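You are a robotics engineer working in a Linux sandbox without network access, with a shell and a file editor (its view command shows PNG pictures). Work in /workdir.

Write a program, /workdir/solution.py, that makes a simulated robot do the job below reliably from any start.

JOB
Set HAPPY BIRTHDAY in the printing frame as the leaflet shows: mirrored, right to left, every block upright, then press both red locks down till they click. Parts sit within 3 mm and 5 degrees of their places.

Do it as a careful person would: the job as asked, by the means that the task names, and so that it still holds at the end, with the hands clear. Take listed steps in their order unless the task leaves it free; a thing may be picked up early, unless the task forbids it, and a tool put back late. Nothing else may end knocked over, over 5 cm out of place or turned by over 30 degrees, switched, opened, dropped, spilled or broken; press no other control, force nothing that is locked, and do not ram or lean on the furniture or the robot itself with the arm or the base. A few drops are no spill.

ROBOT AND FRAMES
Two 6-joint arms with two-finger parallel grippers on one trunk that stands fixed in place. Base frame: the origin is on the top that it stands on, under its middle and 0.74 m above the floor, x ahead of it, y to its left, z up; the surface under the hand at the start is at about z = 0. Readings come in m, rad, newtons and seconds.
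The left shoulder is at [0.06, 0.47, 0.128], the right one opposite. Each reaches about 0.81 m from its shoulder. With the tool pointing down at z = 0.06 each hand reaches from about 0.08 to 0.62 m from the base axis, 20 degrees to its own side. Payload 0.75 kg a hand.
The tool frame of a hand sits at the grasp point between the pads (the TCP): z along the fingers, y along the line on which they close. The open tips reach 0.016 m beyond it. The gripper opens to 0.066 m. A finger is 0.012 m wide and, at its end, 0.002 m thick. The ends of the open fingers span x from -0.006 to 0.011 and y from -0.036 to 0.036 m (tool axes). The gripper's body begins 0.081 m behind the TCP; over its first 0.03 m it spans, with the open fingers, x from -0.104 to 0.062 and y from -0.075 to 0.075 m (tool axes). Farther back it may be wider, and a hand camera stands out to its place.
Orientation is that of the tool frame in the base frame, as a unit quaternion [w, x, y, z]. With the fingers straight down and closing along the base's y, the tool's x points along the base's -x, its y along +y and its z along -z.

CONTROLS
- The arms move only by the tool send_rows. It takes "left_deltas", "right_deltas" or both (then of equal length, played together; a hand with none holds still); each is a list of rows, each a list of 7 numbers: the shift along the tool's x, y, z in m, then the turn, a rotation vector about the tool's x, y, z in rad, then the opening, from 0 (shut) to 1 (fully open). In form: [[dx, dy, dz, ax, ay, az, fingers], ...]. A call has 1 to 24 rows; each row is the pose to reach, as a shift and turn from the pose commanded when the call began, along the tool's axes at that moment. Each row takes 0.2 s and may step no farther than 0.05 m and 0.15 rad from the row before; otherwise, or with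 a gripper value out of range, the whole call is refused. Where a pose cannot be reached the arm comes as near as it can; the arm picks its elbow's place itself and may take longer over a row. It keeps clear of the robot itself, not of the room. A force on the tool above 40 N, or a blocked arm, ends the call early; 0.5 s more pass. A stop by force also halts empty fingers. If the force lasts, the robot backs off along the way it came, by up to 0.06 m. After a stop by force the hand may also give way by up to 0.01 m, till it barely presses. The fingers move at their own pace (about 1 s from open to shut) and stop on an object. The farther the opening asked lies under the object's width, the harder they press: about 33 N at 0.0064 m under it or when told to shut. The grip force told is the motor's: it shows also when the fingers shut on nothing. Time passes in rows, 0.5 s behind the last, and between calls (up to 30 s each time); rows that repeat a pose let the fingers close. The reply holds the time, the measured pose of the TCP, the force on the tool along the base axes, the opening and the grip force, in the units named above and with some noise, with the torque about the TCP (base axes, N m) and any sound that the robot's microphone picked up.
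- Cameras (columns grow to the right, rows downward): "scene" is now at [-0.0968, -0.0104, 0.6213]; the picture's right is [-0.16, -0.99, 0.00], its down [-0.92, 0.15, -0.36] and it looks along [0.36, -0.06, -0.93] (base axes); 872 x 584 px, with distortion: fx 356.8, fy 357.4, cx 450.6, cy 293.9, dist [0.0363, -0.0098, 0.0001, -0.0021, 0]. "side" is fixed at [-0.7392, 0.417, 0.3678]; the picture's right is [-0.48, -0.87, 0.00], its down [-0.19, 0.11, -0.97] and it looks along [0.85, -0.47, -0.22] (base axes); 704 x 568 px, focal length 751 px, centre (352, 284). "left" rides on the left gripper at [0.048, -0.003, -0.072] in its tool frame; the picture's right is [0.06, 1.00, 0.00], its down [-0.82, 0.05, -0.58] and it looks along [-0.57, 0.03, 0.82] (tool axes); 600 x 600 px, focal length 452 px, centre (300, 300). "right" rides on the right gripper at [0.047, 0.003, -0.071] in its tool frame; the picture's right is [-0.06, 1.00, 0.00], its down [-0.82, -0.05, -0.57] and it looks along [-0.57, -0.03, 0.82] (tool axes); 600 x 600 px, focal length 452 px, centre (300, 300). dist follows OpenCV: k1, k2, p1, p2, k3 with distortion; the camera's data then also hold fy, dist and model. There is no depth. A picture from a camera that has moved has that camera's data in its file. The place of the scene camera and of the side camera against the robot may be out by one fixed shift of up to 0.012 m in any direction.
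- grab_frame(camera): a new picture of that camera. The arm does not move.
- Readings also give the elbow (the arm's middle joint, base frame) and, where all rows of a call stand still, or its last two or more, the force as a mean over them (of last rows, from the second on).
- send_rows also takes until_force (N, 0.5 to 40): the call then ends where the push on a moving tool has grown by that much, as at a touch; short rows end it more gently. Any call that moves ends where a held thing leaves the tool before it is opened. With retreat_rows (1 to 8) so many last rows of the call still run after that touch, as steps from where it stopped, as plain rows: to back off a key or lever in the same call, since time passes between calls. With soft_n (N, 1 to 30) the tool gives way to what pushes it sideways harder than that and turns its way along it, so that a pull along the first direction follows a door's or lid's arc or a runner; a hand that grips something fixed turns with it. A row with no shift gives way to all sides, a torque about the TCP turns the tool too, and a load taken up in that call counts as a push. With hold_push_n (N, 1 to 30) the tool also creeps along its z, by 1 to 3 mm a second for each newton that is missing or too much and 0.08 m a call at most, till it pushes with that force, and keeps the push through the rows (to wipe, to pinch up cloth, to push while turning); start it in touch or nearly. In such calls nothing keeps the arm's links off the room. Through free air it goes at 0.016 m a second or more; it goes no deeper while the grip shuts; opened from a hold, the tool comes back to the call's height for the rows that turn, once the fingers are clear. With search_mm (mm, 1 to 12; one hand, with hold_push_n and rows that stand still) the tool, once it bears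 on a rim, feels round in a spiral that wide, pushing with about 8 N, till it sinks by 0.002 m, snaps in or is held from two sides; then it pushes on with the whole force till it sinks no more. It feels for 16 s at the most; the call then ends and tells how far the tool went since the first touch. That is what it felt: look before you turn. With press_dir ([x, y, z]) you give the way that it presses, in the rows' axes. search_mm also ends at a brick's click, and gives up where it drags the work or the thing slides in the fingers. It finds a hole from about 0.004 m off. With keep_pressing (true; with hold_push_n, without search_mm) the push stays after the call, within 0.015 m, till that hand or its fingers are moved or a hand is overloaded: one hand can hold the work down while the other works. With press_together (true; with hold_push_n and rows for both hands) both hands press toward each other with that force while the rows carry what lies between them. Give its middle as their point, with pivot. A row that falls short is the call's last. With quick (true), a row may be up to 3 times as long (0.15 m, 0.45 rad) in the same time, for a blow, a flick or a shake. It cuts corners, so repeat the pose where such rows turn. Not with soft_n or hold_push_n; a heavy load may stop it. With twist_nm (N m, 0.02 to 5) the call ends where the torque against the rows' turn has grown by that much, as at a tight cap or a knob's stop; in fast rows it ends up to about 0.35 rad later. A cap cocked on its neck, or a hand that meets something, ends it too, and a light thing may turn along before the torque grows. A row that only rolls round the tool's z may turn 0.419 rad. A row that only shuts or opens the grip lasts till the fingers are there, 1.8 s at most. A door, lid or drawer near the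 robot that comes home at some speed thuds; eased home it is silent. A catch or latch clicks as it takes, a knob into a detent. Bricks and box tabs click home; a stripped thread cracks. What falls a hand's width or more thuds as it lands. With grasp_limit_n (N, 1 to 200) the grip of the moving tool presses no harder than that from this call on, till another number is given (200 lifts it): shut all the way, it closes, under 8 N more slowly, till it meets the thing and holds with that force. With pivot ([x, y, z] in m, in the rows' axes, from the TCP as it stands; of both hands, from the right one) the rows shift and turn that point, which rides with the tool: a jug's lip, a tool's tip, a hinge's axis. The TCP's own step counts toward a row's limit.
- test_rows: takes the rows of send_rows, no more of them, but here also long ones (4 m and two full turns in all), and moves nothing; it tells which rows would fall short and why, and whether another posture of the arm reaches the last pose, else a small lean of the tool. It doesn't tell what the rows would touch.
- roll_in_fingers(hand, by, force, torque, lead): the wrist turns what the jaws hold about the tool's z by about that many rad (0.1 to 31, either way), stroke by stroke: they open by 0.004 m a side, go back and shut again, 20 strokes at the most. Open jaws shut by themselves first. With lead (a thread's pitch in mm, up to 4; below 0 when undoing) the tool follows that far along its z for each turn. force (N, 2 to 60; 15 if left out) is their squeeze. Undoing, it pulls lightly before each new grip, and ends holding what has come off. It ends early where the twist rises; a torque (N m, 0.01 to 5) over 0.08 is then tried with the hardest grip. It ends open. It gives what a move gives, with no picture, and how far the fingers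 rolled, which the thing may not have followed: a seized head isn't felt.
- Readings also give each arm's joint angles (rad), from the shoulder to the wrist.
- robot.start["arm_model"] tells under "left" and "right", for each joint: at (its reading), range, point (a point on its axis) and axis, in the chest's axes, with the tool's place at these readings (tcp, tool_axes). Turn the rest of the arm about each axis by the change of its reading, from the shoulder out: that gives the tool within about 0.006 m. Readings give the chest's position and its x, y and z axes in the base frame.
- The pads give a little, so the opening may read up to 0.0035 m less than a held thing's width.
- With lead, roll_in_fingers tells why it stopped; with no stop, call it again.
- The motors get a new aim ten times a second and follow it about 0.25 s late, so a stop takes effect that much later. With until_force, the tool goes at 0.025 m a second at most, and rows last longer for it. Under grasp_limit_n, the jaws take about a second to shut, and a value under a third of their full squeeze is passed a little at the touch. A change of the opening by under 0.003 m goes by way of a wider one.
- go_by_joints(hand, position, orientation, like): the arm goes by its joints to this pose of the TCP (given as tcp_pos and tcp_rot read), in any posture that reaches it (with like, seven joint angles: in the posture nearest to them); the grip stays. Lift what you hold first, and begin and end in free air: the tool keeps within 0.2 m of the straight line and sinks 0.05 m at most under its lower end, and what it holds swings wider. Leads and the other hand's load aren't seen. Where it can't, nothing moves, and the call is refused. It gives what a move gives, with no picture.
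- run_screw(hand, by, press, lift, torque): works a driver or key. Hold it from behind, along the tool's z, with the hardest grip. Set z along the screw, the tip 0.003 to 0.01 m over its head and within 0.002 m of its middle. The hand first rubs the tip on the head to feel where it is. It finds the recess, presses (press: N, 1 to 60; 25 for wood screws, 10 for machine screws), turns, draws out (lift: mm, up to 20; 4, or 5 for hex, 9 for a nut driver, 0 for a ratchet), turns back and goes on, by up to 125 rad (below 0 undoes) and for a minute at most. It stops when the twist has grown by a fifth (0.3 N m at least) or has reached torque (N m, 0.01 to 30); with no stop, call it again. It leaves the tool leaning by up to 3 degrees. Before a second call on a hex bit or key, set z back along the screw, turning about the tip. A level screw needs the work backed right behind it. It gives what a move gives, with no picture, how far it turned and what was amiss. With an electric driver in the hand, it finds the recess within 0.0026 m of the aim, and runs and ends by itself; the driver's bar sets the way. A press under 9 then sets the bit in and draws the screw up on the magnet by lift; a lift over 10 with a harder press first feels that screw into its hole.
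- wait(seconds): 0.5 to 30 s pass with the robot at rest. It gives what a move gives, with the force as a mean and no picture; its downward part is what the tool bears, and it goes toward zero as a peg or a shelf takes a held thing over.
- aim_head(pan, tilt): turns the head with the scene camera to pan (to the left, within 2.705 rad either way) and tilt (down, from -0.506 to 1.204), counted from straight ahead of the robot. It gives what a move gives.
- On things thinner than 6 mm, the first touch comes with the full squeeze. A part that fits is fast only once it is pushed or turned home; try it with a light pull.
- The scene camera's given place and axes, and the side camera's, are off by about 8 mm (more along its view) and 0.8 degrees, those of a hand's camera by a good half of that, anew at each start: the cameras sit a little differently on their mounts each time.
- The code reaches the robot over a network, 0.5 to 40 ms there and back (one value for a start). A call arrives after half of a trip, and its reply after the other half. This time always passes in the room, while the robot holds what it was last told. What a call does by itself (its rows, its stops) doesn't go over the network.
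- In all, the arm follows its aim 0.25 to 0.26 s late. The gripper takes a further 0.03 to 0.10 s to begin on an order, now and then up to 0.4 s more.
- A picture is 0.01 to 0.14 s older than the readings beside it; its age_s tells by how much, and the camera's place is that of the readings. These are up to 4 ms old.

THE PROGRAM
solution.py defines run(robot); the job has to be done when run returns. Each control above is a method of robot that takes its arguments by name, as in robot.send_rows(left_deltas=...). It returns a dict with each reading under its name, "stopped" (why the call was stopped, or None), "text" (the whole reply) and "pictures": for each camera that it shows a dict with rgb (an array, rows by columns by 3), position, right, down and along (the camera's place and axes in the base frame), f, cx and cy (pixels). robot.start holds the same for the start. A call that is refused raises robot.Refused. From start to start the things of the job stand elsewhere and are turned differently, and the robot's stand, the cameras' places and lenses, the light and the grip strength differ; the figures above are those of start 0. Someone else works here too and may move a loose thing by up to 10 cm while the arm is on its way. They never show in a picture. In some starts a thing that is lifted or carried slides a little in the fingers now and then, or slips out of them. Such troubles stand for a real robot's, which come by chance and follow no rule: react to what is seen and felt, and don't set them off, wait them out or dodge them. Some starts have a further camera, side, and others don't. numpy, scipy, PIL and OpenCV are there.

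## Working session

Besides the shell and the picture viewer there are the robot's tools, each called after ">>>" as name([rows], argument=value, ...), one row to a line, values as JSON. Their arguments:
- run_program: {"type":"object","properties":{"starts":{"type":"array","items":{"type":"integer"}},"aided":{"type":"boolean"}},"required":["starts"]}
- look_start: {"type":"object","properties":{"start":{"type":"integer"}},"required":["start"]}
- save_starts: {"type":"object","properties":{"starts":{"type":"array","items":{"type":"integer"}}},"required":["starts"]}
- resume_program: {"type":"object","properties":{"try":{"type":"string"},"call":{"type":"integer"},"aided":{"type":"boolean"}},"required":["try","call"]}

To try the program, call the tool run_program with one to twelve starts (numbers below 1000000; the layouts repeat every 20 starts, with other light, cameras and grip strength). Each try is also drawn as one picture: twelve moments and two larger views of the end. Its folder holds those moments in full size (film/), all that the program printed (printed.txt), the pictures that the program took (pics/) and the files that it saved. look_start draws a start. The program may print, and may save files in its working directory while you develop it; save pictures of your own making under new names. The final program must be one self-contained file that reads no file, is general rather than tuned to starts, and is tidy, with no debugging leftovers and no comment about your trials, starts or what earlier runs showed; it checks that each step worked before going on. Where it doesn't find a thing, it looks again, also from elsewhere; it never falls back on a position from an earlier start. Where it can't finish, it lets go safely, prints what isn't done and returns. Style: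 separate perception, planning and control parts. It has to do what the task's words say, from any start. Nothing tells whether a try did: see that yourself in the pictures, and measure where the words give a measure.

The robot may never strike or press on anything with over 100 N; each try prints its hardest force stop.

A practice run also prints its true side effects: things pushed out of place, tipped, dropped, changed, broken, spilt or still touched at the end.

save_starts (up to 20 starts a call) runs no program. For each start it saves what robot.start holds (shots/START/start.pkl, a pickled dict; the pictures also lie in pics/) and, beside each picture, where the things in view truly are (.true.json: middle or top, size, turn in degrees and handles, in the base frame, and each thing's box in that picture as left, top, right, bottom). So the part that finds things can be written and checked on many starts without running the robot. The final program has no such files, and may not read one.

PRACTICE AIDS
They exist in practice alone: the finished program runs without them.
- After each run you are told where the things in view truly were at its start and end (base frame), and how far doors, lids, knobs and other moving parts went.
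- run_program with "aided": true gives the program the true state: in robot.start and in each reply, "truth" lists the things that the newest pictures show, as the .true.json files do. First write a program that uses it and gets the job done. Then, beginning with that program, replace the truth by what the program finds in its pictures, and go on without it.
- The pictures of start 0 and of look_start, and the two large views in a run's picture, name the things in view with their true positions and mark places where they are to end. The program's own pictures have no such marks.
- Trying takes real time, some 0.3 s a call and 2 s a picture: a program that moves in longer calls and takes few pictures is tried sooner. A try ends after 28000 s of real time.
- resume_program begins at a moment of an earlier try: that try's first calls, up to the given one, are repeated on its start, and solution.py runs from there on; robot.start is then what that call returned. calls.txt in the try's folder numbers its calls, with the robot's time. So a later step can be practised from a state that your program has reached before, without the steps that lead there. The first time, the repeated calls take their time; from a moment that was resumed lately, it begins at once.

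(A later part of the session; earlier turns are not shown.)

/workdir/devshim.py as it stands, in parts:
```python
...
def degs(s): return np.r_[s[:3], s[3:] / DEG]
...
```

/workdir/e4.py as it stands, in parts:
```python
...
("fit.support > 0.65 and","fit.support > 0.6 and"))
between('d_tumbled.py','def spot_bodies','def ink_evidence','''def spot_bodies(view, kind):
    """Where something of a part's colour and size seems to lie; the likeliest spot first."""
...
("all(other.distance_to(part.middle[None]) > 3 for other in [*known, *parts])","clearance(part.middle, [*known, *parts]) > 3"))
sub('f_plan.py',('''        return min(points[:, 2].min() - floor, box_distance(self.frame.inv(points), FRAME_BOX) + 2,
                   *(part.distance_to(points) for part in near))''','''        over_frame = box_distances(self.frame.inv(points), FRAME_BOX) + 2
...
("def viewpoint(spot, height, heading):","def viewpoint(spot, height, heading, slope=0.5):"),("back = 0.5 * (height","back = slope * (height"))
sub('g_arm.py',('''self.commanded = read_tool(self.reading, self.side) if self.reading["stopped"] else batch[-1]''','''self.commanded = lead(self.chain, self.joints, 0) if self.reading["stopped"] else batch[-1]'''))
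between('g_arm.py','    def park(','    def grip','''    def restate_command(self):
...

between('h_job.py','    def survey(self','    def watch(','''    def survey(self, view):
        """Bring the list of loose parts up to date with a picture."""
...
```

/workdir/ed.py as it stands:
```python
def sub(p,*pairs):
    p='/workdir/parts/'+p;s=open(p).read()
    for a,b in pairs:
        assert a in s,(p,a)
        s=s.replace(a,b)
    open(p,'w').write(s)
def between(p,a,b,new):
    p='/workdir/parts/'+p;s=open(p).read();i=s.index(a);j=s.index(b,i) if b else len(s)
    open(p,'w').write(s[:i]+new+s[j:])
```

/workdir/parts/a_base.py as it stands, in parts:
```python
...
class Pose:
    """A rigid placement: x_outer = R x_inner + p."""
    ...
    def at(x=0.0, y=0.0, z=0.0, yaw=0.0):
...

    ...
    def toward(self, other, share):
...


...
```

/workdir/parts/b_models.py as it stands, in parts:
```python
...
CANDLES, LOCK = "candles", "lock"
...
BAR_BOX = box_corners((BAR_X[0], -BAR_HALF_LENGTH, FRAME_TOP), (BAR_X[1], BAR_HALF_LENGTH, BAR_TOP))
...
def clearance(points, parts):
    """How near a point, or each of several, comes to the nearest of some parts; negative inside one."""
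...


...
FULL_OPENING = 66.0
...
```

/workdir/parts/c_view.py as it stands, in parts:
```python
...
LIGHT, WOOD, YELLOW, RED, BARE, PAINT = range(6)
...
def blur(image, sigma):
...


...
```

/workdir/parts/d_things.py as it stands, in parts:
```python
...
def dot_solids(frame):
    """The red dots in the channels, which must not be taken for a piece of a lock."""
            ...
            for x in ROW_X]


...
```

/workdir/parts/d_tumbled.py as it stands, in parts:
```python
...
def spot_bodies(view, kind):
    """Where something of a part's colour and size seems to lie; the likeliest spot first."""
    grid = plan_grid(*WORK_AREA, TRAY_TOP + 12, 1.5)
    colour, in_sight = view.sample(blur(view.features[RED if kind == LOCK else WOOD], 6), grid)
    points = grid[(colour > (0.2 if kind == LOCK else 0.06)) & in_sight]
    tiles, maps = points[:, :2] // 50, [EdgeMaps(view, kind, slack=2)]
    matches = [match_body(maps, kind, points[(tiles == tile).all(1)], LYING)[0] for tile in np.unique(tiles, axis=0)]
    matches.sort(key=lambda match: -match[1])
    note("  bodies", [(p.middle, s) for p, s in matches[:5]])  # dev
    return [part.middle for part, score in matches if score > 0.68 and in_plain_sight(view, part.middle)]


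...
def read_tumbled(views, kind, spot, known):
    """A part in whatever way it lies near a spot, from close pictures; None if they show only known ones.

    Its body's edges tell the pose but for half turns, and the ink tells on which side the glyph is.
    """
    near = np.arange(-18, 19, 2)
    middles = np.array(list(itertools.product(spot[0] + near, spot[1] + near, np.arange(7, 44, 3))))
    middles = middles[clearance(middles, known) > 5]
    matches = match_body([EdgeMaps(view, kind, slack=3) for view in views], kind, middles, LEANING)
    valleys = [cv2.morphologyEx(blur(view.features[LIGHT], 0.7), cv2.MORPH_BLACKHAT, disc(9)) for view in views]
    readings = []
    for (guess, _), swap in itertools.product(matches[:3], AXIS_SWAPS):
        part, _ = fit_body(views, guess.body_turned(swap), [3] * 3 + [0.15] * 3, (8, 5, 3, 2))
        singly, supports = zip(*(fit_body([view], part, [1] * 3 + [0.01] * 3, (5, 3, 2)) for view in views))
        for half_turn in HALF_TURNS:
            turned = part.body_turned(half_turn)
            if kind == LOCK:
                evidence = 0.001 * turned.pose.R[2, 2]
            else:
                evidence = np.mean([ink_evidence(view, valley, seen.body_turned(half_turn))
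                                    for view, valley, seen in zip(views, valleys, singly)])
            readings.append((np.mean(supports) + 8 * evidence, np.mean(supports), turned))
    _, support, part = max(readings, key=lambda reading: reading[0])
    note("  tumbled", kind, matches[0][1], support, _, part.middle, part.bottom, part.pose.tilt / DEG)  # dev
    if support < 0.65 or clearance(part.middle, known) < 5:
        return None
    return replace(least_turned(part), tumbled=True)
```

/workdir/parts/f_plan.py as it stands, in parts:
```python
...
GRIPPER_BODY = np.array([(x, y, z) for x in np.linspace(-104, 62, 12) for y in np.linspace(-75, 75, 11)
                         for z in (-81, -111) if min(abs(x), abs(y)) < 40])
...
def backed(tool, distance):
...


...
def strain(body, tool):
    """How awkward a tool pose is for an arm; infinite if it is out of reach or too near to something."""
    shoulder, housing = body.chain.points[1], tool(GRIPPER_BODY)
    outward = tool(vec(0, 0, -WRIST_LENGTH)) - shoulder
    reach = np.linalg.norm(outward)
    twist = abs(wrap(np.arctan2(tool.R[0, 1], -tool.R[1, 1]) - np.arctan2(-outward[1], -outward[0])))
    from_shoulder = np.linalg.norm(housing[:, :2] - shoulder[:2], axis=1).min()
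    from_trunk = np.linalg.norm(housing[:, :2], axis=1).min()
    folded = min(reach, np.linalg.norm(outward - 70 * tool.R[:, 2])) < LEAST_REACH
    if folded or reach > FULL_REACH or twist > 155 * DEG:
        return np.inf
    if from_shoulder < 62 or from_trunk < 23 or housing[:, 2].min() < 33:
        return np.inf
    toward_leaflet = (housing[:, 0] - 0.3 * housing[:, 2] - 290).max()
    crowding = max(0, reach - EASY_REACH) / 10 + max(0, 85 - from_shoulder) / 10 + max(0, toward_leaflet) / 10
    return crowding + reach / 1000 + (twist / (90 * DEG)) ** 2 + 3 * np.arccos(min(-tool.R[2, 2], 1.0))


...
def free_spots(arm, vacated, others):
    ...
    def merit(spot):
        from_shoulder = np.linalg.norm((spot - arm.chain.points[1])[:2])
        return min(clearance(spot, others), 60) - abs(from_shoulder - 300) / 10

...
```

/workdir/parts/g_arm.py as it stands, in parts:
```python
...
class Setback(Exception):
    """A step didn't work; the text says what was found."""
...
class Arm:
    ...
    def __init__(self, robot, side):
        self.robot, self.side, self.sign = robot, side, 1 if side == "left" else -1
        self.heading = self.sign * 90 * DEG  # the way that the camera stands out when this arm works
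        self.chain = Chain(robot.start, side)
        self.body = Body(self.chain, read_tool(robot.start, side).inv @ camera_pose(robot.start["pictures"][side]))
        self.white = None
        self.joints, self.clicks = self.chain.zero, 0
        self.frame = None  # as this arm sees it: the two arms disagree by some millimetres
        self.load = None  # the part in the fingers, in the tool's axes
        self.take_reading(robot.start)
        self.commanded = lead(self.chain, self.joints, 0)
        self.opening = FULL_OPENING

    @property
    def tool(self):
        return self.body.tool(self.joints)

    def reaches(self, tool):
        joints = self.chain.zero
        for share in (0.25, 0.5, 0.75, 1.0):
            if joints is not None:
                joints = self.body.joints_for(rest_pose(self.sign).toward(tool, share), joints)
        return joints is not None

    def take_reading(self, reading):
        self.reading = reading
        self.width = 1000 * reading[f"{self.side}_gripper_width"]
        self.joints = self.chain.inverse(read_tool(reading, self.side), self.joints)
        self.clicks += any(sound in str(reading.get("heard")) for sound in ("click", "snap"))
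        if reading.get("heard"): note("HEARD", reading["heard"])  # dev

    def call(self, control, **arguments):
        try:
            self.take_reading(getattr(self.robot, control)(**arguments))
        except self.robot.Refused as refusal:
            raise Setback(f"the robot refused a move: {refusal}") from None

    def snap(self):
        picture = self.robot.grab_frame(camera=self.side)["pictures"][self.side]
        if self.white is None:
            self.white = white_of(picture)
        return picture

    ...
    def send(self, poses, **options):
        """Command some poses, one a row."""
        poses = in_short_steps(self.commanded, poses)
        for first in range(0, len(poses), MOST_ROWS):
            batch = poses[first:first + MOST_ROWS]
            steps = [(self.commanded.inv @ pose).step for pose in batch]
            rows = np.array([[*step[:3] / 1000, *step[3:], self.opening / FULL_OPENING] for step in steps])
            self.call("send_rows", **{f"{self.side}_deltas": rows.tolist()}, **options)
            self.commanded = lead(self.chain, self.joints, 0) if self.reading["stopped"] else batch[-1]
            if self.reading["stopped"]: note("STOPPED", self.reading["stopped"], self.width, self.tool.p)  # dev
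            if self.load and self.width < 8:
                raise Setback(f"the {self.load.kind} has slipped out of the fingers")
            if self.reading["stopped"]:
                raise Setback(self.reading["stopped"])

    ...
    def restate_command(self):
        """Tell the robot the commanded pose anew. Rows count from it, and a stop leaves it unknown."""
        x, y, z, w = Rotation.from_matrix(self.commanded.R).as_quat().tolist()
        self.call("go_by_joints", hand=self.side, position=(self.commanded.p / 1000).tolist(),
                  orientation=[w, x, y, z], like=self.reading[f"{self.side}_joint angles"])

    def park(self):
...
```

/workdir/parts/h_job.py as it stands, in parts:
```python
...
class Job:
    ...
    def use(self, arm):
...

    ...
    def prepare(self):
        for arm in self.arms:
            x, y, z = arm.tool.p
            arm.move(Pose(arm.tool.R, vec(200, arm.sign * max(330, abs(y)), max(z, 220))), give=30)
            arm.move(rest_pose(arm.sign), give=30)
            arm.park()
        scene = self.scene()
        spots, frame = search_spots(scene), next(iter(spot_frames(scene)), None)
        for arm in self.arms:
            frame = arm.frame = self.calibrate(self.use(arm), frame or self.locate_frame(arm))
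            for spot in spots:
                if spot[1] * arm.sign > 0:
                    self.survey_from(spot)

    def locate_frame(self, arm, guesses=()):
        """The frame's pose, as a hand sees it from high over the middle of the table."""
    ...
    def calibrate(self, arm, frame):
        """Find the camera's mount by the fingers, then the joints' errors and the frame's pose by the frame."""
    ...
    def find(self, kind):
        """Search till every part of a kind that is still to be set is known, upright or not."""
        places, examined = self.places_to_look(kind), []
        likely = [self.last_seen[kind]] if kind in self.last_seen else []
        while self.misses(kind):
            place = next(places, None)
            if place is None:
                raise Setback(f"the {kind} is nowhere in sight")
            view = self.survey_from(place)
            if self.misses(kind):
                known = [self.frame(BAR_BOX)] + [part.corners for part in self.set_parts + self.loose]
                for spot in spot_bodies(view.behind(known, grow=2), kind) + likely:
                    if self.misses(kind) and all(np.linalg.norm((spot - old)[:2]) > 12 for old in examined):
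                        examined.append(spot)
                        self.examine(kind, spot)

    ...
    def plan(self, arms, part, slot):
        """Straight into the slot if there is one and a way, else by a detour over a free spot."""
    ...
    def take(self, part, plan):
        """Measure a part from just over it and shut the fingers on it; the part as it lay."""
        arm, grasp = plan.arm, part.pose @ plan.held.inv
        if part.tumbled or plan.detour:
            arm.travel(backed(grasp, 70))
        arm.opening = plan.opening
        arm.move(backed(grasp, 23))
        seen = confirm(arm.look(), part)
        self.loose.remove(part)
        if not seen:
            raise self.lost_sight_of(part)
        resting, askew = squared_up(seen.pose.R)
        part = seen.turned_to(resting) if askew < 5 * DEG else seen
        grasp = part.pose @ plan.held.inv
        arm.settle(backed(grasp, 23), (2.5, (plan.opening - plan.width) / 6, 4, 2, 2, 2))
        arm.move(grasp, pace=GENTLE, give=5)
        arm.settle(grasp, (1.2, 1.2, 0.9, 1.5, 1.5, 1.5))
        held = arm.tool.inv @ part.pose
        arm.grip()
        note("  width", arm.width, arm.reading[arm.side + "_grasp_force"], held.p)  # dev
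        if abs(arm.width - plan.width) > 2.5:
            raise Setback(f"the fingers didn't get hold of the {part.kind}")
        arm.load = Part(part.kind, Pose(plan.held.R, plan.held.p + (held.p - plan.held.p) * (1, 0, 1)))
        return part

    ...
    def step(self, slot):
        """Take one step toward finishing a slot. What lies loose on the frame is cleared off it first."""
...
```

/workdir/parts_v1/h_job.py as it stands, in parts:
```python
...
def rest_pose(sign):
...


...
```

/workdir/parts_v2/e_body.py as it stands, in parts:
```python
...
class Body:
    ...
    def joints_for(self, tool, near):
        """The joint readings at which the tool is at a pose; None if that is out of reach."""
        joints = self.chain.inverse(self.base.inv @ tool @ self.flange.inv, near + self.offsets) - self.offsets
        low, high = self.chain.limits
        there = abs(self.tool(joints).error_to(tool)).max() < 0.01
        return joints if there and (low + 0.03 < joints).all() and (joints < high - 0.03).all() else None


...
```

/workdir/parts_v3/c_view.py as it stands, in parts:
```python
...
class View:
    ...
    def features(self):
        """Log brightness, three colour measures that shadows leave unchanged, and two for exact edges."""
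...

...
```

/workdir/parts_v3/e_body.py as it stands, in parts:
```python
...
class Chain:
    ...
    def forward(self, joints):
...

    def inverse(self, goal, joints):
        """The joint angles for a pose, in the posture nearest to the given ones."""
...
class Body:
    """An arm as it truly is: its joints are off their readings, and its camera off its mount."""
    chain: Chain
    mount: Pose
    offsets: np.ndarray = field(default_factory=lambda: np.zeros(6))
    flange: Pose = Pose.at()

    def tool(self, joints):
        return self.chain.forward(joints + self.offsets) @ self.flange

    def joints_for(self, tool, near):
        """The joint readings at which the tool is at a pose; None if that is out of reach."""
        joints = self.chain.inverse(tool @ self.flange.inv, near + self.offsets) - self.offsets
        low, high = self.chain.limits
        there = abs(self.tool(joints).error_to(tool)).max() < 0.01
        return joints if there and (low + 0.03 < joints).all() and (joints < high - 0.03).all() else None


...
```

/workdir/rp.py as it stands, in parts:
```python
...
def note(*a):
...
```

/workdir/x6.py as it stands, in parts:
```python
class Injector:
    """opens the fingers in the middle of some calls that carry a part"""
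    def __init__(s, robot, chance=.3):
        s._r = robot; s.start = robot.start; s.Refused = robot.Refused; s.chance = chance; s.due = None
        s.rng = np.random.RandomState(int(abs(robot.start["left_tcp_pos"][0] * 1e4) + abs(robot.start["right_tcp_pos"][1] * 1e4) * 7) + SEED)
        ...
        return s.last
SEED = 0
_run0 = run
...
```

>>> run_program(starts=[6], aided=true)

```text
start 6: the program ran to its end; ended at 12 s after 8 calls; force stops 0; side effects: none; picture: runs/021_start6/film.png
truly, at the start (base frame, m): printing frame middle [0.145, 0.014, 0.009], turned -92.0 degrees; candle ornament block middle [0.12, -0.235, 0.02], turned -90.0 degrees; letter h block middle [0.18, -0.175, 0.02], turned -88.0 degrees; letter a block middle [0.179, 0.238, 0.02], turned -94.0 degrees; letter p block middle [0.06, -0.175, 0.02], turned -94.0 degrees; letter p block middle [0.06, -0.295, 0.02], turned -87.0 degrees; letter y block middle [0.24, -0.235, 0.02], turned -88.0 degrees; candle ornament block middle [0.121, 0.299, 0.02], turned -91.0 degrees; letter b block middle [0.061, 0.3, 0.02], turned -87.0 degrees; letter i block middle [0.119, 0.239, 0.02], turned -91.0 degrees; letter r block middle [0.12, -0.175, 0.02], turned -84.0 degrees; letter t block middle [0.118, 0.179, 0.02], turned -95.0 degrees; letter h block middle [0.18, -0.235, 0.02], turned -89.0 degrees; letter d block middle [0.181, 0.298, 0.02], turned -91.0 degrees; letter a block middle [0.06, -0.235, 0.02], turned -92.0 degrees; letter y block middle [0.059, 0.24, 0.02], turned -90.0 degrees
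truly, at the end (base frame, m): printing frame middle [0.145, 0.014, 0.009], turned -92.0 degrees; candle ornament block middle [0.12, -0.235, 0.02], turned -90.0 degrees; letter h block middle [0.18, -0.175, 0.02], turned -88.0 degrees; letter a block middle [0.179, 0.238, 0.02], turned -94.0 degrees; letter p block middle [0.06, -0.175, 0.02], turned -94.0 degrees; letter p block middle [0.06, -0.295, 0.02], turned -87.0 degrees; letter y block middle [0.24, -0.235, 0.02], turned -88.0 degrees; candle ornament block middle [0.121, 0.299, 0.02], turned -91.0 degrees; letter b block middle [0.061, 0.3, 0.02], turned -87.0 degrees; letter i block middle [0.119, 0.239, 0.02], turned -91.0 degrees; letter r block middle [0.12, -0.175, 0.02], turned -84.0 degrees; letter t block middle [0.118, 0.179, 0.02], turned -95.0 degrees; letter h block middle [0.18, -0.235, 0.02], turned -89.0 degrees; letter d block middle [0.181, 0.298, 0.02], turned -91.0 degrees; letter a block middle [0.06, -0.235, 0.02], turned -92.0 degrees; letter y block middle [0.059, 0.24, 0.02], turned -90.0 degrees
, 0.023], 'yaw': -90.0, 'tilt': 0, 'foot_top_z': [0.008, 0.031]}]}
{'stopped': None, 'text': 'every row is in reach', 'every row is in reach': '', 'truth': [{'name': 'printing frame', 'centre': [0.145, 0.014, 0.009], 'size': [0.21, 0.116, 0.017], 'yaw': -92.0, 'tilt': 0, 'foot_top_z': [0.0, 0.017]}, {'name': 'candle ornament block', 'centre': [0.12, -0.235, 0.02], 'size': [0.028, 0.025, 0.023], 'yaw': -90.0, 'tilt': 0, 'foot_top_z': [0.008, 0.031]}, {'name': 'letter h block', 'centre': [0.18, -0.175, 0.02], 'size': [0.021, 0.025, 0.023], 'yaw': -88.0, 'tilt': 0, 'foot_top_z': [0.008, 0.031]}, {'name': 'letter a block', 'centre': [0.179, 0.238, 0.02], 'size': [0.023, 0.025, 0.023], 'yaw': -94.0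, 'tilt': 0, 'foot_top_z': [0.008, 0.031]}, {'name': 'letter p block', 'centre': [0.06, -0.175, 0.02], 'size': [0.019, 0.025, 0.023], 'yaw': -94.0, 'tilt': 0, 'foot_top_z': [0.008, 0.031]}, {'name': 'letter p block', 'centre': [0.06, -0.295, 0.02], 'size': [0.019, 0.025, 0.023], 'yaw': -87.0, 'tilt': 0, 'foot_top_z': [0.008, 0.031]}, {'name': 'letter y block', 'centre': [0.24, -0.235, 0.02], 'size': [0.022, 0.025, 0.023], 'yaw': -88.0, 'tilt': 0, 'foot_top_z': [0.008, 0.031]}, {'name': 'candle ornament block', 'centre': [0.121, 0.299, 0.02], 'size': [0.028, 0.025, 0.023], 'yaw': -91.0, 'tilt': 0, 'foot_top_z': [0.008, 0.031]}, {'name': 'letter b block', 'centre': [0.061, 0.3, 0.02], 'size': [0.02, 0.025, 0.023], 'yaw': -87.0, 'tilt': 0, 'foot_top_z': [0.008, 0.031]}, {'name': 'letter i block', 'centre': [0.119, 0.239, 0.02], 'size': [0.012, 0.025, 0.023], 'yaw': -91.0, 'tilt': 0, 'foot_top_z': [0.008, 0.031]}, {'name': 'letter r block', 'centre': [0.12, -0.175, 0.02], 'size': [0.02, 0.025, 0.023], 'yaw': -84.0, 'tilt': 0, 'foot_top_z': [0.008, 0.031]}, {'name': 'letter t block', 'centre': [0.118, 0.179, 0.02], 'size': [0.02, 0.025, 0.023], 'yaw': -95.0, 'tilt': 0, 'foot_top_z': [0.008, 0.031]}, {'name': 'letter h block', 'centre': [0.18, -0.235, 0.02], 'size': [0.021, 0.025, 0.023], 'yaw': -89.0, 'tilt': 0, 'foot_top_z': [0.008, 0.031]}, {'name': 'letter d block', 'centre': [0.181, 0.298, 0.02], 'size': [0.022, 0.025, 0.023], 'yaw': -91.0, 'tilt': 0, 'foot_top_z': [0.008, 0.031]}, {'name': 'letter a block', 'centre': [0.06, -0.235, 0.02], 'size': [0.023, 0.025, 0.023], 'yaw': -92.0, 'tilt': 0, 'foot_top_z': [0.008, 0.031]}, {'name': 'letter y block', 'centre': [0.059, 0.24, 0.02], 'size': [0.022, 0.025, 0.023], 'yaw': -90.0, 'tilt': 0, 'foot_top_z': [0.008, 0.031]}]}
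```

```bash
cd /workdir && sed "s/'truth'.*//" runs/021_start6/printed.txt | cut -c1-700
```

```text
{'stopped': None, 'text': 'every row is in reach', 'every row is in reach': '', 
{'stopped': None, 'text': "left hand would fall short: row 2 (row 2: the arm would meet the robot's body; short by 0.07 m and 0.017 rad; no clear posture reaches the last pose from here; it does with the tool turned by [0.122, 0.192, 0.14] rad about the base axes)", 'left hand would fall short': "row 2 (row 2: the arm would meet the robot's body; short by 0.07 m and 0.017 rad; no clear posture reaches the last pose from here; it does with the tool turned by [0.122, 0.192, 0.14] rad about the base axes)", 
{'stopped': None, 'text': "left hand would fall short: row 2 (row 2: the arm would meet the robot's body; short by 0.048 m and 0.0 rad; no clear posture reaches the last pose from here; it does with the tool turned by [0.122, 0.122, -0.192] rad about the base axes)", 'left hand would fall short': "row 2 (row 2: the arm would meet the robot's body; short by 0.048 m and 0.0 rad; no clear posture reaches the last pose from here; it does with the tool turned by [0.122, 0.122, -0.192] rad about the base axes)", 
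{'stopped': None, 'text': 'left hand would fall short: row 1, 2 (row 1: the arm is stretched; short by 0.226 m and 0.0 rad; no clear posture reaches the last pose from here)', 'left hand would fall short': 'row 1, 2 (row 1: the arm is stretched; short by 0.226 m and 0.0 rad; no clear posture reaches the last pose from here)', 
{'stopped': None, 'text': 'every row is in reach', 'every row is in reach': '', 
```

```bash
cd /workdir && python3 - <<'E'
from ed import *
between('g_arm.py','    def reaches(self','    def take_reading','''    def reaches(self, tool):
        """Whether the joints allow a pose and the way to it along the fingers, clear of the robot's body."""
        joints, poses = self.chain.zero, []
        for pose in [rest_pose(self.sign).toward(backed(tool, 70), share) for share in (0, 0.3, 0.6, 1)] + [tool]:
            joints = self.body.joints_for(pose, joints)
            if joints is None:
                return False
            poses.append(self.chain.forward(joints))
        reply = self.ask("test_rows", **self.rows_for(poses))
        rows_short = reply.get(f"{self.side} hand would fall short", "").split("(")[0]
        if rows_short: note("  short", reply["text"][:120])  # dev
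        return "4" not in rows_short and "5" not in rows_short

    def rows_for(self, poses):
        steps = [(self.commanded.inv @ pose).step for pose in poses]
        rows = np.array([[*step[:3] / 1000, *step[3:], self.opening / FULL_OPENING] for step in steps])
        return {f"{self.side}_deltas": rows.tolist()}

''')
between('g_arm.py','    def call(self','    def snap','''    def ask(self, control, **arguments):
        try:
            return getattr(self.robot, control)(**arguments)
        except self.robot.Refused as refusal:
            raise Setback(f"the robot refused a move: {refusal}") from None

''')
sub('g_arm.py',('''            steps = [(self.commanded.inv @ pose).step for pose in batch]
            rows = np.array([[*step[:3] / 1000, *step[3:], self.opening / FULL_OPENING] for step in steps])
            self.call("send_rows", **{f"{self.side}_deltas": rows.tolist()}, **options)
''','''            self.take_reading(self.ask("send_rows", **self.rows_for(batch), **options))
'''),
('''        self.call("go_by_joints", hand=self.side, position=(self.commanded.p / 1000).tolist(),
                  orientation=[w, x, y, z], like=self.reading[f"{self.side}_joint angles"])
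''','''        self.take_reading(self.ask("go_by_joints", hand=self.side, position=(self.commanded.p / 1000).tolist(),
                                   orientation=[w, x, y, z], like=self.reading[f"{self.side}_joint angles"]))
'''),
("# as this arm sees it: the two arms disagree by some millimetres","# as this arm has last seen it"))
sub('e_body.py',('''    flange: Pose = Pose.at()

    def tool(self, joints):
        return self.chain.forward(joints + self.offsets) @ self.flange
''','''    flange: Pose = Pose.at()
    base: Pose = Pose.at()  # makes it agree with the other arm on where things are

    def tool(self, joints):
        return self.base @ self.chain.forward(joints + self.offsets) @ self.flange
'''),("self.chain.inverse(tool @ self.flange.inv,","self.chain.inverse(self.base.inv @ tool @ self.flange.inv,"))
sub('h_job.py',('''            frame = arm.frame = self.calibrate(self.use(arm), frame or self.locate_frame(arm))
''','''            seen = self.calibrate(self.use(arm), frame or self.locate_frame(arm))
            if arm is not self.arms[0] and np.linalg.norm(seen.p - frame.p) < 35:  # else it has been moved
                note("base", degs((frame.inv @ seen).step))  # dev
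                arm.body.base, seen = frame @ seen.inv, frame
            frame = arm.frame = seen
'''),
('''                known = [self.frame(BAR_BOX)] + [part.corners for part in self.set_parts + self.loose]
''','''                known = [part.corners for part in self.set_parts + self.loose]
                known += [self.frame(BAR_BOX), *dot_solids(self.frame)]
'''),
("if abs(arm.width - plan.width) > 2.5:","if abs(arm.width - plan.width) > (9 if plan.detour else 2.5):"))
sub('d_tumbled.py',("blur(view.features[RED if kind == LOCK else WOOD], 6)","blur(view.features[RED if kind == LOCK else WOOD] * (view.hidden == 0), 6)"),
("if support < 0.65 or clearance(part.middle, known) < 5:","if support < 0.65 or part.bottom < -5 or clearance(part.middle, known) < 5:"))
E
grep -h "calib 4" runs/017*/notes.txt runs/020*/notes.txt | awk '{print $(NF-4),$(NF-3),$(NF-1)}' | tr -d '[' | paste - - | awk '{printf "%.1f %.1f %.2f\n",$1-$4,$2-$5,$3-$6}'; python3 build.py x6.py
```

```text
-5.2 -1.9 -0.51
14.1 0.4 0.30
-13.6 5.3 0.85
-14.2 -2.3 -0.47
14.4 -2.3 -0.62
-6.7 -6.7 -1.74
4.4 6.2 1.59
-11.8 1.8 0.41
-30.8 1.2 -0.16
7.8 -4.7 -1.10
-15.8 1.2 0.43
0.0 0.4 -0.32
15.3 0.1 0.32
12.3 -2.7 -0.78
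-4.4 -7.2 -1.66
3.6 3.9 1.57
-9.9 1.6 0.69
-29.9 -2.0 -0.62
2023 lines
```

```bash
cd /workdir && python3 - <<'E'
from ed import *
sub('h_job.py',("frame.p) < 35:","frame.p) < 55:"))
sub('e_body.py',('''    def tool(self, joints):
        return self.base''','''    @property
    def shoulder(self):
        return self.base(self.chain.points[1])

    def tool(self, joints):
        return self.base'''))
sub('f_plan.py',("body.chain.points[1], tool(GRIPPER_BODY)","body.shoulder, tool(GRIPPER_BODY)"),("arm.chain.points[1]","arm.body.shoulder"))
sub('g_arm.py',("    def take_reading","    def take_reading"))
s=open('x6.py').read().replace("SEED = 0","SEED = 1\nMOST_SETBACKS = 60").replace("chance=.3","chance=.25");open('x6.py','w').write(s)
E
python3 build.py x6.py
```

```text
2028 lines
```

>>> run_program(starts=[8,9,10,11,12,13], aided=true)

```text
start 8: the program ran to its end; ended at 861 s after 724 calls; force stops 0; side effects: none; picture: runs/022_start8/film.png
truly, at the start (base frame, m): printing frame middle [0.151, -0.004, 0.009], turned -86.0 degrees; candle ornament block middle [0.122, -0.242, 0.02], turned -89.0 degrees; letter h block middle [0.181, -0.181, 0.02], turned -87.0 degrees; letter a block middle [0.172, 0.226, 0.02], turned -95.0 degrees; letter p block middle [0.061, -0.183, 0.02], turned -93.0 degrees; letter p block middle [0.063, -0.303, 0.02], turned -86.0 degrees; letter y block middle [0.242, -0.24, 0.02], turned -87.0 degrees; candle ornament block middle [0.115, 0.288, 0.02], turned -92.0 degrees; letter b block middle [0.055, 0.29, 0.02], turned -89.0 degrees; letter i block middle [0.112, 0.228, 0.02], turned -92.0 degrees; letter r block middle [0.121, -0.182, 0.02], turned -83.0 degrees; letter t block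 middle [0.11, 0.168, 0.02], turned -96.0 degrees; letter h block middle [0.182, -0.241, 0.02], turned -88.0 degrees; letter d block middle [0.175, 0.286, 0.02], turned -93.0 degrees; letter a block middle [0.062, -0.243, 0.02], turned -91.0 degrees; letter y block middle [0.052, 0.231, 0.02], turned -91.0 degrees
truly, at the end (base frame, m): printing frame middle [0.151, -0.004, 0.009], turned -86.0 degrees; candle ornament block middle [0.181, -0.077, 0.02], turned -86.0 degrees; letter h block middle [0.127, -0.012, 0.02], turned -86.0 degrees; letter a block middle [0.124, 0.032, 0.02], turned -86.0 degrees; letter p block middle [0.175, 0.01, 0.02], turned -86.0 degrees; letter p block middle [0.177, -0.009, 0.02], turned -86.0 degrees; letter y block middle [0.174, 0.03, 0.02], turned -86.0 degrees; candle ornament block middle [0.172, 0.055, 0.02], turned -86.0 degrees; letter b block middle [0.132, -0.084, 0.02], turned -86.0 degrees; letter i block middle [0.131, -0.068, 0.02], turned -86.0 degrees; letter r block middle [0.13, -0.052, 0.02], turned -86.0 degrees; letter t block middle [0.128, -0.032, 0.02], turned -86.0 degrees; letter h block middle [0.18, -0.052, 0.02], turned -86.0 degrees; letter d block middle [0.125, 0.01, 0.02], turned -86.0 degrees; letter a block middle [0.178, -0.03, 0.02], turned -86.0 degrees; letter y block middle [0.122, 0.054, 0.02], turned -86.0 degrees
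INJECT 134 row 2 of 4 [0.18 0.01 0.05] width 0.0
P in the far row: the P has slipped out of the fingers
INJECT 183 row 1 of 3 [0.18 0.01 0.05] width 0.0
P in the far row: the P has slipped out of the fingers
INJECT 247 row 16 of 16 [0.18 0.03 0.07] width 0.0
Y in the far row: the Y has slipped out of the fingers
INJECT 361 row 3 of 4 [ 0.12 -0.07  0.05] width 0.0243
I in the near row: what the hand held has left it
INJECT 485 row 4 of 6 [0.17 0.27 0.07] width 0.0
D in the near row: the D has slipped out of the fingers
INJECT 600 row 8 of 8 [0.11 0.07 0.07] width 0.0
lock in the near row: the lock has slipped out of the fingers
lock in the near row: the lock no longer lies as it did
INJECT 641 row 1 of 3 [0.11 0.22 0.07] width 0.0
lock in the near row: the lock has slipped out of the fingers
Both rows are set and locked.

start 9: the program ran to its end; ended at 1723 s after 1435 calls; force stops 0; side effects: none; picture: runs/022_start9/film.png
truly, at the start (base frame, m): printing frame middle [0.156, 0.017, 0.009], turned -88.0 degrees; candle ornament block middle [0.1, -0.242, 0.02], turned -74.0 degrees; letter h block middle [0.142, -0.168, 0.02], turned -73.0 degrees; letter a block middle [0.18, 0.235, 0.02], turned -93.0 degrees; letter p block middle [0.026, -0.2, 0.02], turned -79.0 degrees; letter p block middle [0.058, -0.316, 0.02], turned -71.0 degrees; letter y block middle [0.216, -0.21, 0.02], turned -73.0 degrees; candle ornament block middle [0.12, 0.295, 0.02], turned -90.0 degrees; letter b block middle [0.06, 0.295, 0.02], turned -86.0 degrees; letter i block middle [0.12, 0.235, 0.02], turned -89.0 degrees; letter r block middle [0.084, -0.184, 0.02], turned -69.0 degrees; letter t block middle [0.12, 0.175, 0.02], turned -94.0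 degrees; letter h block middle [0.158, -0.226, 0.02], turned -74.0 degrees; letter d block middle [0.18, 0.295, 0.02], turned -90.0 degrees; letter a block middle [0.042, -0.258, 0.02], turned -76.0 degrees; letter y block middle [0.06, 0.235, 0.02], turned -89.0 degrees
truly, at the end (base frame, m): printing frame middle [0.156, 0.017, 0.009], turned -88.0 degrees; candle ornament block middle [0.184, -0.057, 0.02], turned -88.0 degrees; letter h block middle [0.183, -0.033, 0.02], turned -88.0 degrees; letter a block middle [0.131, 0.054, 0.02], turned -88.0 degrees; letter p block middle [0.182, 0.01, 0.02], turned -88.0 degrees; letter p block middle [0.181, 0.029, 0.02], turned -88.0 degrees; letter y block middle [0.181, 0.05, 0.02], turned -88.0 degrees; candle ornament block middle [0.179, 0.075, 0.02], turned -88.0 degrees; letter b block middle [0.134, -0.063, 0.02], turned -88.0 degrees; letter i block middle [0.133, -0.047, 0.02], turned -88.0 degrees; letter r block middle [0.133, -0.03, 0.02], turned -88.0 degrees; letter t block middle [0.132, -0.01, 0.02], turned -88.0 degrees; letter h block middle [0.132, 0.01, 0.02], turned -88.0 degrees; letter d block middle [0.131, 0.031, 0.02], turned -88.0 degrees; letter a block middle [0.183, -0.011, 0.02], turned -88.0 degrees; letter y block middle [0.13, 0.076, 0.02], turned -88.0 degrees
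INJECT 75 row 5 of 12 [ 0.17 -0.14  0.06] width 0.0
H in the far row: the H has slipped out of the fingers
INJECT 119 row 3 of 4 [ 0.18 -0.    0.05] width 0.0
A in the far row: the A has slipped out of the fingers
INJECT 187 row 5 of 5 [0.18 0.02 0.03] width 0.0244
P in the far row: what the hand held has left it
INJECT 263 row 3 of 4 [0.18 0.06 0.04] width 0.0244
Y in the far row: what the hand held has left it
The P in the far row doesn't sit right.
P in the far row: the P no longer lies as it did
INJECT 318 row 15 of 18 [ 0.05 -0.24  0.07] width 0.0
P in the far row: the P has slipped out of the fingers
The P in the far row doesn't sit right.
P in the far row: the P no longer lies as it did
INJECT 469 row 4 of 16 [ 0.17 -0.18  0.06] width 0.0
Y in the far row: the Y has slipped out of the fingers
candles in the far row: the candles no longer lies as it did
INJECT 534 row 3 of 6 [0.11 0.26 0.05] width 0.0
candles in the far row: the candles has slipped out of the fingers
INJECT 558 row 1 of 2 [0.18 0.08 0.04] width 0.0205
candles in the far row: what the hand held has left it
candles in the far row: the candles has slipped out of the fingers
INJECT 630 row 7 of 18 [ 0.17 -0.03  0.06] width 0.0229
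candles in the far row: what the hand held has left it
INJECT 659 row 15 of 17 [0.18 0.08 0.06] width 0.0
candles in the far row: the candles has slipped out of the fingers
INJECT 775 row 2 of 6 [ 0.22 -0.21  0.04] width 0.0
candles in the far row: the candles has slipped out of the fingers
INJECT 840 row 1 of 4 [ 0.14 -0.04  0.06] width 0.0
I in the near row: the I has slipped out of the fingers
I in the near row: the right hand doesn't come to its place
INJECT 1001 row 4 of 10 [ 0.16 -0.07  0.06] width 0.0
H in the near row: the H has slipped out of the fingers
INJECT 1086 row 15 of 15 [0.13 0.03 0.06] width 0.0
D in the near row: the D has slipped out of the fingers
INJECT 1208 row 4 of 6 [ 0.12 -0.3   0.06] width 0.0
lock in the far row: the lock has slipped out of the fingers
INJECT 1245 row 10 of 24 [ 0.14 -0.24  0.06] width 0.0
lock in the far row: the lock has slipped out of the fingers
INJECT 1323 row 6 of 6 [0.06 0.18 0.07] width 0.0
lock in the near row: the lock has slipped out of the fingers
Both rows are set and locked.

start 10: the program ran to its end; ended at 717 s after 561 calls; force stops 0; side effects: none; picture: runs/022_start10/film.png
truly, at the start (base frame, m): printing frame middle [0.175, 0.001, 0.009], turned -81.0 degrees; candle ornament block middle [0.123, -0.231, 0.02], turned -91.0 degrees; letter h block middle [0.184, -0.172, 0.02], turned -89.0 degrees; letter a block middle [0.179, 0.228, 0.02], turned -91.0 degrees; letter p block middle [0.064, -0.17, 0.02], turned -95.0 degrees; letter p block middle [0.062, -0.29, 0.02], turned -88.0 degrees; letter y block middle [0.243, -0.234, 0.02], turned -89.0 degrees; candle ornament block middle [0.118, 0.286, 0.02], turned -89.0 degrees; letter b block middle [0.058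, 0.285, 0.02], turned -85.0 degrees; letter i block middle [0.119, 0.226, 0.02], turned -88.0 degrees; letter r block middle [0.124, -0.171, 0.02], turned -85.0 degrees; letter t block middle [0.12, 0.166, 0.02], turned -92.0 degrees; letter h block middle [0.183, -0.232, 0.02], turned -90.0 degrees; letter d block middle [0.178, 0.288, 0.02], turned -89.0 degrees; letter a block middle [0.063, -0.23, 0.02], turned -93.0 degrees; letter y block middle [0.059, 0.225, 0.02], turned -88.0 degrees
truly, at the end (base frame, m): printing frame middle [0.175, 0.001, 0.009], turned -81.0 degrees; candle ornament block middle [0.212, -0.069, 0.02], turned -81.0 degrees; letter h block middle [0.151, -0.009, 0.02], turned -81.0 degrees; letter a block middle [0.145, 0.034, 0.02], turned -81.0 degrees; letter p block middle [0.198, 0.017, 0.02], turned -81.0 degrees; letter p block middle [0.201, -0.002, 0.02], turned -81.0 degrees; letter y block middle [0.194, 0.037, 0.02], turned -81.0 degrees; candle ornament block middle [0.19, 0.062, 0.02], turned -81.0 degrees; letter b block middle [0.163, -0.081, 0.02], turned -81.0 degrees; letter i block middle [0.161, -0.065, 0.02], turned -81.0 degrees; letter r block middle [0.158, -0.048, 0.02], turned -81.0 degrees; letter t block middle [0.155, -0.029, 0.02], turned -81.0 degrees; letter h block middle [0.208, -0.044, 0.02], turned -81.0 degrees; letter d block middle [0.148, 0.012, 0.02], turned -81.0 degrees; letter a block middle [0.205, -0.023, 0.02], turned -81.0 degrees; letter y block middle [0.141, 0.056, 0.02], turned -81.0 degrees
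INJECT 145 row 1 of 6 [ 0.24 -0.23  0.04] width 0.0244
Y in the far row: what the hand held has left it
INJECT 176 row 15 of 17 [0.19 0.04 0.06] width 0.0
Y in the far row: the Y has slipped out of the fingers
INJECT 365 row 5 of 6 [0.11 0.15 0.07] width 0.0
T in the near row: the T has slipped out of the fingers
Both rows are set and locked.

start 11: the program ran to its end; ended at 805 s after 631 calls; force stops 0; side effects: none; picture: runs/022_start11/film.png
truly, at the start (base frame, m): printing frame middle [0.151, 0.0, 0.009], turned -104.0 degrees; candle ornament block middle [0.12, -0.235, 0.02], turned -90.0 degrees; letter h block middle [0.18, -0.175, 0.02], turned -88.0 degrees; letter a block middle [0.176, 0.239, 0.02], turned -96.0 degrees; letter p block middle [0.06, -0.175, 0.02], turned -94.0 degrees; letter p block middle [0.06, -0.295, 0.02], turned -87.0 degrees; letter y block middle [0.24, -0.235, 0.02], turned -88.0 degrees; candle ornament block middle [0.12, 0.302, 0.02], turned -93.0 degrees; letter b block middle [0.06, 0.305, 0.02], turned -89.0 degrees; letter i block middle [0.116, 0.242, 0.02], turned -92.0 degrees; letter r block middle [0.12, -0.175, 0.02], turned -84.0 degrees; letter t block middle [0.113, 0.182, 0.02], turned -97.0 degrees; letter h block middle [0.18, -0.235, 0.02], turned -89.0 degrees; letter d block middle [0.18, 0.299, 0.02], turned -93.0 degrees; letter a block middle [0.06, -0.235, 0.02], turned -92.0 degrees; letter y block middle [0.057, 0.245, 0.02], turned -92.0 degrees
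truly, at the end (base frame, m): printing frame middle [0.151, 0.0, 0.009], turned -104.0 degrees; candle ornament block middle [0.158, -0.079, 0.02], turned -104.0 degrees; letter h block middle [0.126, 0.0, 0.02], turned -104.0 degrees; letter a block middle [0.136, 0.042, 0.02], turned -104.0 degrees; letter p block middle [0.179, 0.005, 0.02], turned -104.0 degrees; letter p block middle [0.174, -0.013, 0.02], turned -104.0 degrees; letter y block middle [0.184, 0.025, 0.02], turned -104.0 degrees; candle ornament block middle [0.189, 0.049, 0.02], turned -104.0 degrees; letter b block middle [0.108, -0.071, 0.02], turned -104.0 degrees; letter i block middle [0.112, -0.055, 0.02], turned -104.0 degrees; letter r block middle [0.116, -0.039, 0.02], turned -104.0 degrees; letter t block middle [0.121, -0.02, 0.02], turned -104.0 degrees; letter h block middle [0.164, -0.055, 0.02], turned -104.0 degrees; letter d block middle [0.131, 0.021, 0.02], turned -104.0 degrees; letter a block middle [0.169, -0.034, 0.02], turned -104.0 degrees; letter y block middle [0.142, 0.064, 0.02], turned -104.0 degrees
INJECT 165 row 3 of 5 [0.19 0.05 0.04] width 0.0244
candles in the far row: what the hand held has left it
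INJECT 258 row 1 of 4 [ 0.12 -0.04  0.06] width 0.0
R in the near row: the R has slipped out of the fingers
INJECT 322 row 11 of 12 [ 0.12 -0.02  0.07] width 0.0
T in the near row: the T has slipped out of the fingers
INJECT 423 row 3 of 5 [0.13 0.02 0.05] width 0.0
D in the near row: the D has slipped out of the fingers
Both rows are set and locked.

start 12: the program ran to its end; ended at 1078 s after 873 calls; force stops 0; side effects: none; picture: runs/022_start12/film.png
truly, at the start (base frame, m): printing frame middle [0.163, -0.006, 0.009], turned -86.0 degrees; candle ornament block middle [0.12, -0.235, 0.02], turned -90.0 degrees; letter h block middle [0.18, -0.175, 0.02], turned -88.0 degrees; letter a block middle [0.173, 0.251, 0.02], turned -100.0 degrees; letter p block middle [0.06, -0.175, 0.02], turned -94.0 degrees; letter p block middle [0.06, -0.295, 0.02], turned -87.0 degrees; letter y block middle [0.24, -0.235, 0.02], turned -88.0 degrees; candle ornament block middle [0.121, 0.317, 0.02], turned -97.0 degrees; letter b block middle [0.061, 0.325, 0.02], turned -93.0 degrees; letter i block middle [0.114, 0.258, 0.02], turned -96.0 degrees; letter r block middle [0.12, -0.175, 0.02], turned -84.0 degrees; letter t block middle [0.106, 0.198, 0.02], turned -101.0 degrees; letter h block middle [0.18, -0.235, 0.02], turned -89.0 degrees; letter d block middle [0.181, 0.31, 0.02], turned -97.0 degrees; letter a block middle [0.06, -0.235, 0.02], turned -92.0 degrees; letter y block middle [0.054, 0.265, 0.02], turned -96.0 degrees
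truly, at the end (base frame, m): printing frame middle [0.219, -0.019, 0.009], turned -86.0 degrees; candle ornament block middle [0.25, -0.092, 0.02], turned -86.0 degrees; letter h block middle [0.195, -0.027, 0.02], turned -85.0 degrees; letter a block middle [0.192, 0.017, 0.02], turned -85.0 degrees; letter p block middle [0.243, -0.005, 0.02], turned -86.0 degrees; letter p block middle [0.245, -0.024, 0.02], turned -86.0 degrees; letter y block middle [0.242, 0.015, 0.02], turned -86.0 degrees; candle ornament block middle [0.24, 0.04, 0.02], turned -86.0 degrees; letter b block middle [0.201, -0.099, 0.02], turned -86.0 degrees; letter i block middle [0.2, -0.083, 0.02], turned -85.0 degrees; letter r block middle [0.198, -0.067, 0.02], turned -86.0 degrees; letter t block middle [0.197, -0.047, 0.02], turned -86.0 degrees; letter h block middle [0.248, -0.067, 0.02], turned -86.0 degrees; letter d block middle [0.194, -0.005, 0.02], turned -85.0 degrees; letter a block middle [0.246, -0.045, 0.02], turned -86.0 degrees; letter y block middle [0.19, 0.039, 0.02], turned -85.0 degrees
INJECT 109 row 4 of 19 [ 0.09 -0.27  0.07] width 0.0
P in the far row: the P has slipped out of the fingers
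INJECT 166 row 7 of 15 [ 0.24 -0.11  0.07] width 0.0
Y in the far row: the Y has slipped out of the fingers
INJECT 222 row 5 of 15 [ 0.24 -0.17  0.07] width 0.0
Y in the far row: the Y has slipped out of the fingers
INJECT 246 row 1 of 5 [0.25 0.02 0.04] width 0.0244
Y in the far row: what the hand held has left it
INJECT 323 row 2 of 5 [0.1  0.32 0.07] width 0.0
B in the near row: the B has slipped out of the fingers
INJECT 376 row 21 of 24 [ 0.2  -0.08  0.07] width 0.0
B in the near row: the B has slipped out of the fingers
INJECT 408 row 3 of 11 [ 0.21 -0.11  0.07] width 0.0
B in the near row: the B has slipped out of the fingers
INJECT 472 row 9 of 20 [0.16 0.11 0.06] width 0.0
I in the near row: the I has slipped out of the fingers
INJECT 685 row 3 of 4 [0.2  0.02 0.04] width 0.0244
A in the near row: what the hand held has left it
INJECT 786 row 2 of 6 [0.06 0.2  0.04] width 0.0
lock in the near row: the lock has slipped out of the fingers
Both rows are set and locked.

start 13: the program ran to its end; ended at 814 s after 626 calls; force stops 0; side effects: none; picture: runs/022_start13/film.png
truly, at the start (base frame, m): printing frame middle [0.173, 0.004, 0.009], turned -77.0 degrees; candle ornament block middle [0.12, -0.235, 0.02], turned -90.0 degrees; letter h block middle [0.18, -0.175, 0.02], turned -88.0 degrees; letter a block middle [0.172, 0.247, 0.02], turned -97.0 degrees; letter p block middle [0.06, -0.175, 0.02], turned -94.0 degrees; letter p block middle [0.06, -0.295, 0.02], turned -87.0 degrees; letter y block middle [0.24, -0.235, 0.02], turned -88.0 degrees; candle ornament block middle [0.116, 0.311, 0.02], turned -94.0 degrees; letter b block middle [0.057, 0.315, 0.02], turned -90.0 degrees; letter i block middle [0.112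, 0.251, 0.02], turned -93.0 degrees; letter r block middle [0.12, -0.175, 0.02], turned -84.0 degrees; letter t block middle [0.108, 0.191, 0.02], turned -97.0 degrees; letter h block middle [0.18, -0.235, 0.02], turned -89.0 degrees; letter d block middle [0.176, 0.307, 0.02], turned -94.0 degrees; letter a block middle [0.06, -0.235, 0.02], turned -92.0 degrees; letter y block middle [0.053, 0.255, 0.02], turned -93.0 degrees
truly, at the end (base frame, m): printing frame middle [0.173, 0.004, 0.009], turned -77.0 degrees; candle ornament block middle [0.213, -0.063, 0.02], turned -77.0 degrees; letter h block middle [0.149, -0.007, 0.02], turned -77.0 degrees; letter a block middle [0.14, 0.036, 0.02], turned -77.0 degrees; letter p block middle [0.194, 0.021, 0.02], turned -77.0 degrees; letter p block middle [0.198, 0.003, 0.02], turned -77.0 degrees; letter y block middle [0.19, 0.041, 0.02], turned -77.0 degrees; candle ornament block middle [0.185, 0.066, 0.02], turned -77.0 degrees; letter b block middle [0.165, -0.078, 0.02], turned -77.0 degrees; letter i block middle [0.162, -0.062, 0.02], turned -77.0 degrees; letter r block middle [0.158, -0.046, 0.02], turned -77.0 degrees; letter t block middle [0.154, -0.026, 0.02], turned -77.0 degrees; letter h block middle [0.208, -0.039, 0.02], turned -77.0 degrees; letter d block middle [0.145, 0.014, 0.02], turned -77.0 degrees; letter a block middle [0.203, -0.018, 0.02], turned -77.0 degrees; letter y block middle [0.135, 0.058, 0.02], turned -77.0 degrees
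INJECT 121 row 6 of 6 [ 0.06 -0.29  0.07] width 0.0
P in the far row: the P has slipped out of the fingers
INJECT 287 row 4 of 4 [ 0.16 -0.07  0.04] width 0.0244
I in the near row: what the hand held has left it
INJECT 411 row 16 of 17 [0.14 0.01 0.07] width 0.0
D in the near row: the D has slipped out of the fingers
D in the near row: the D no longer lies as it did
INJECT 493 row 2 of 6 [0.17 0.24 0.05] width 0.0
A in the near row: the A has slipped out of the fingers
Both rows are set and locked.
```

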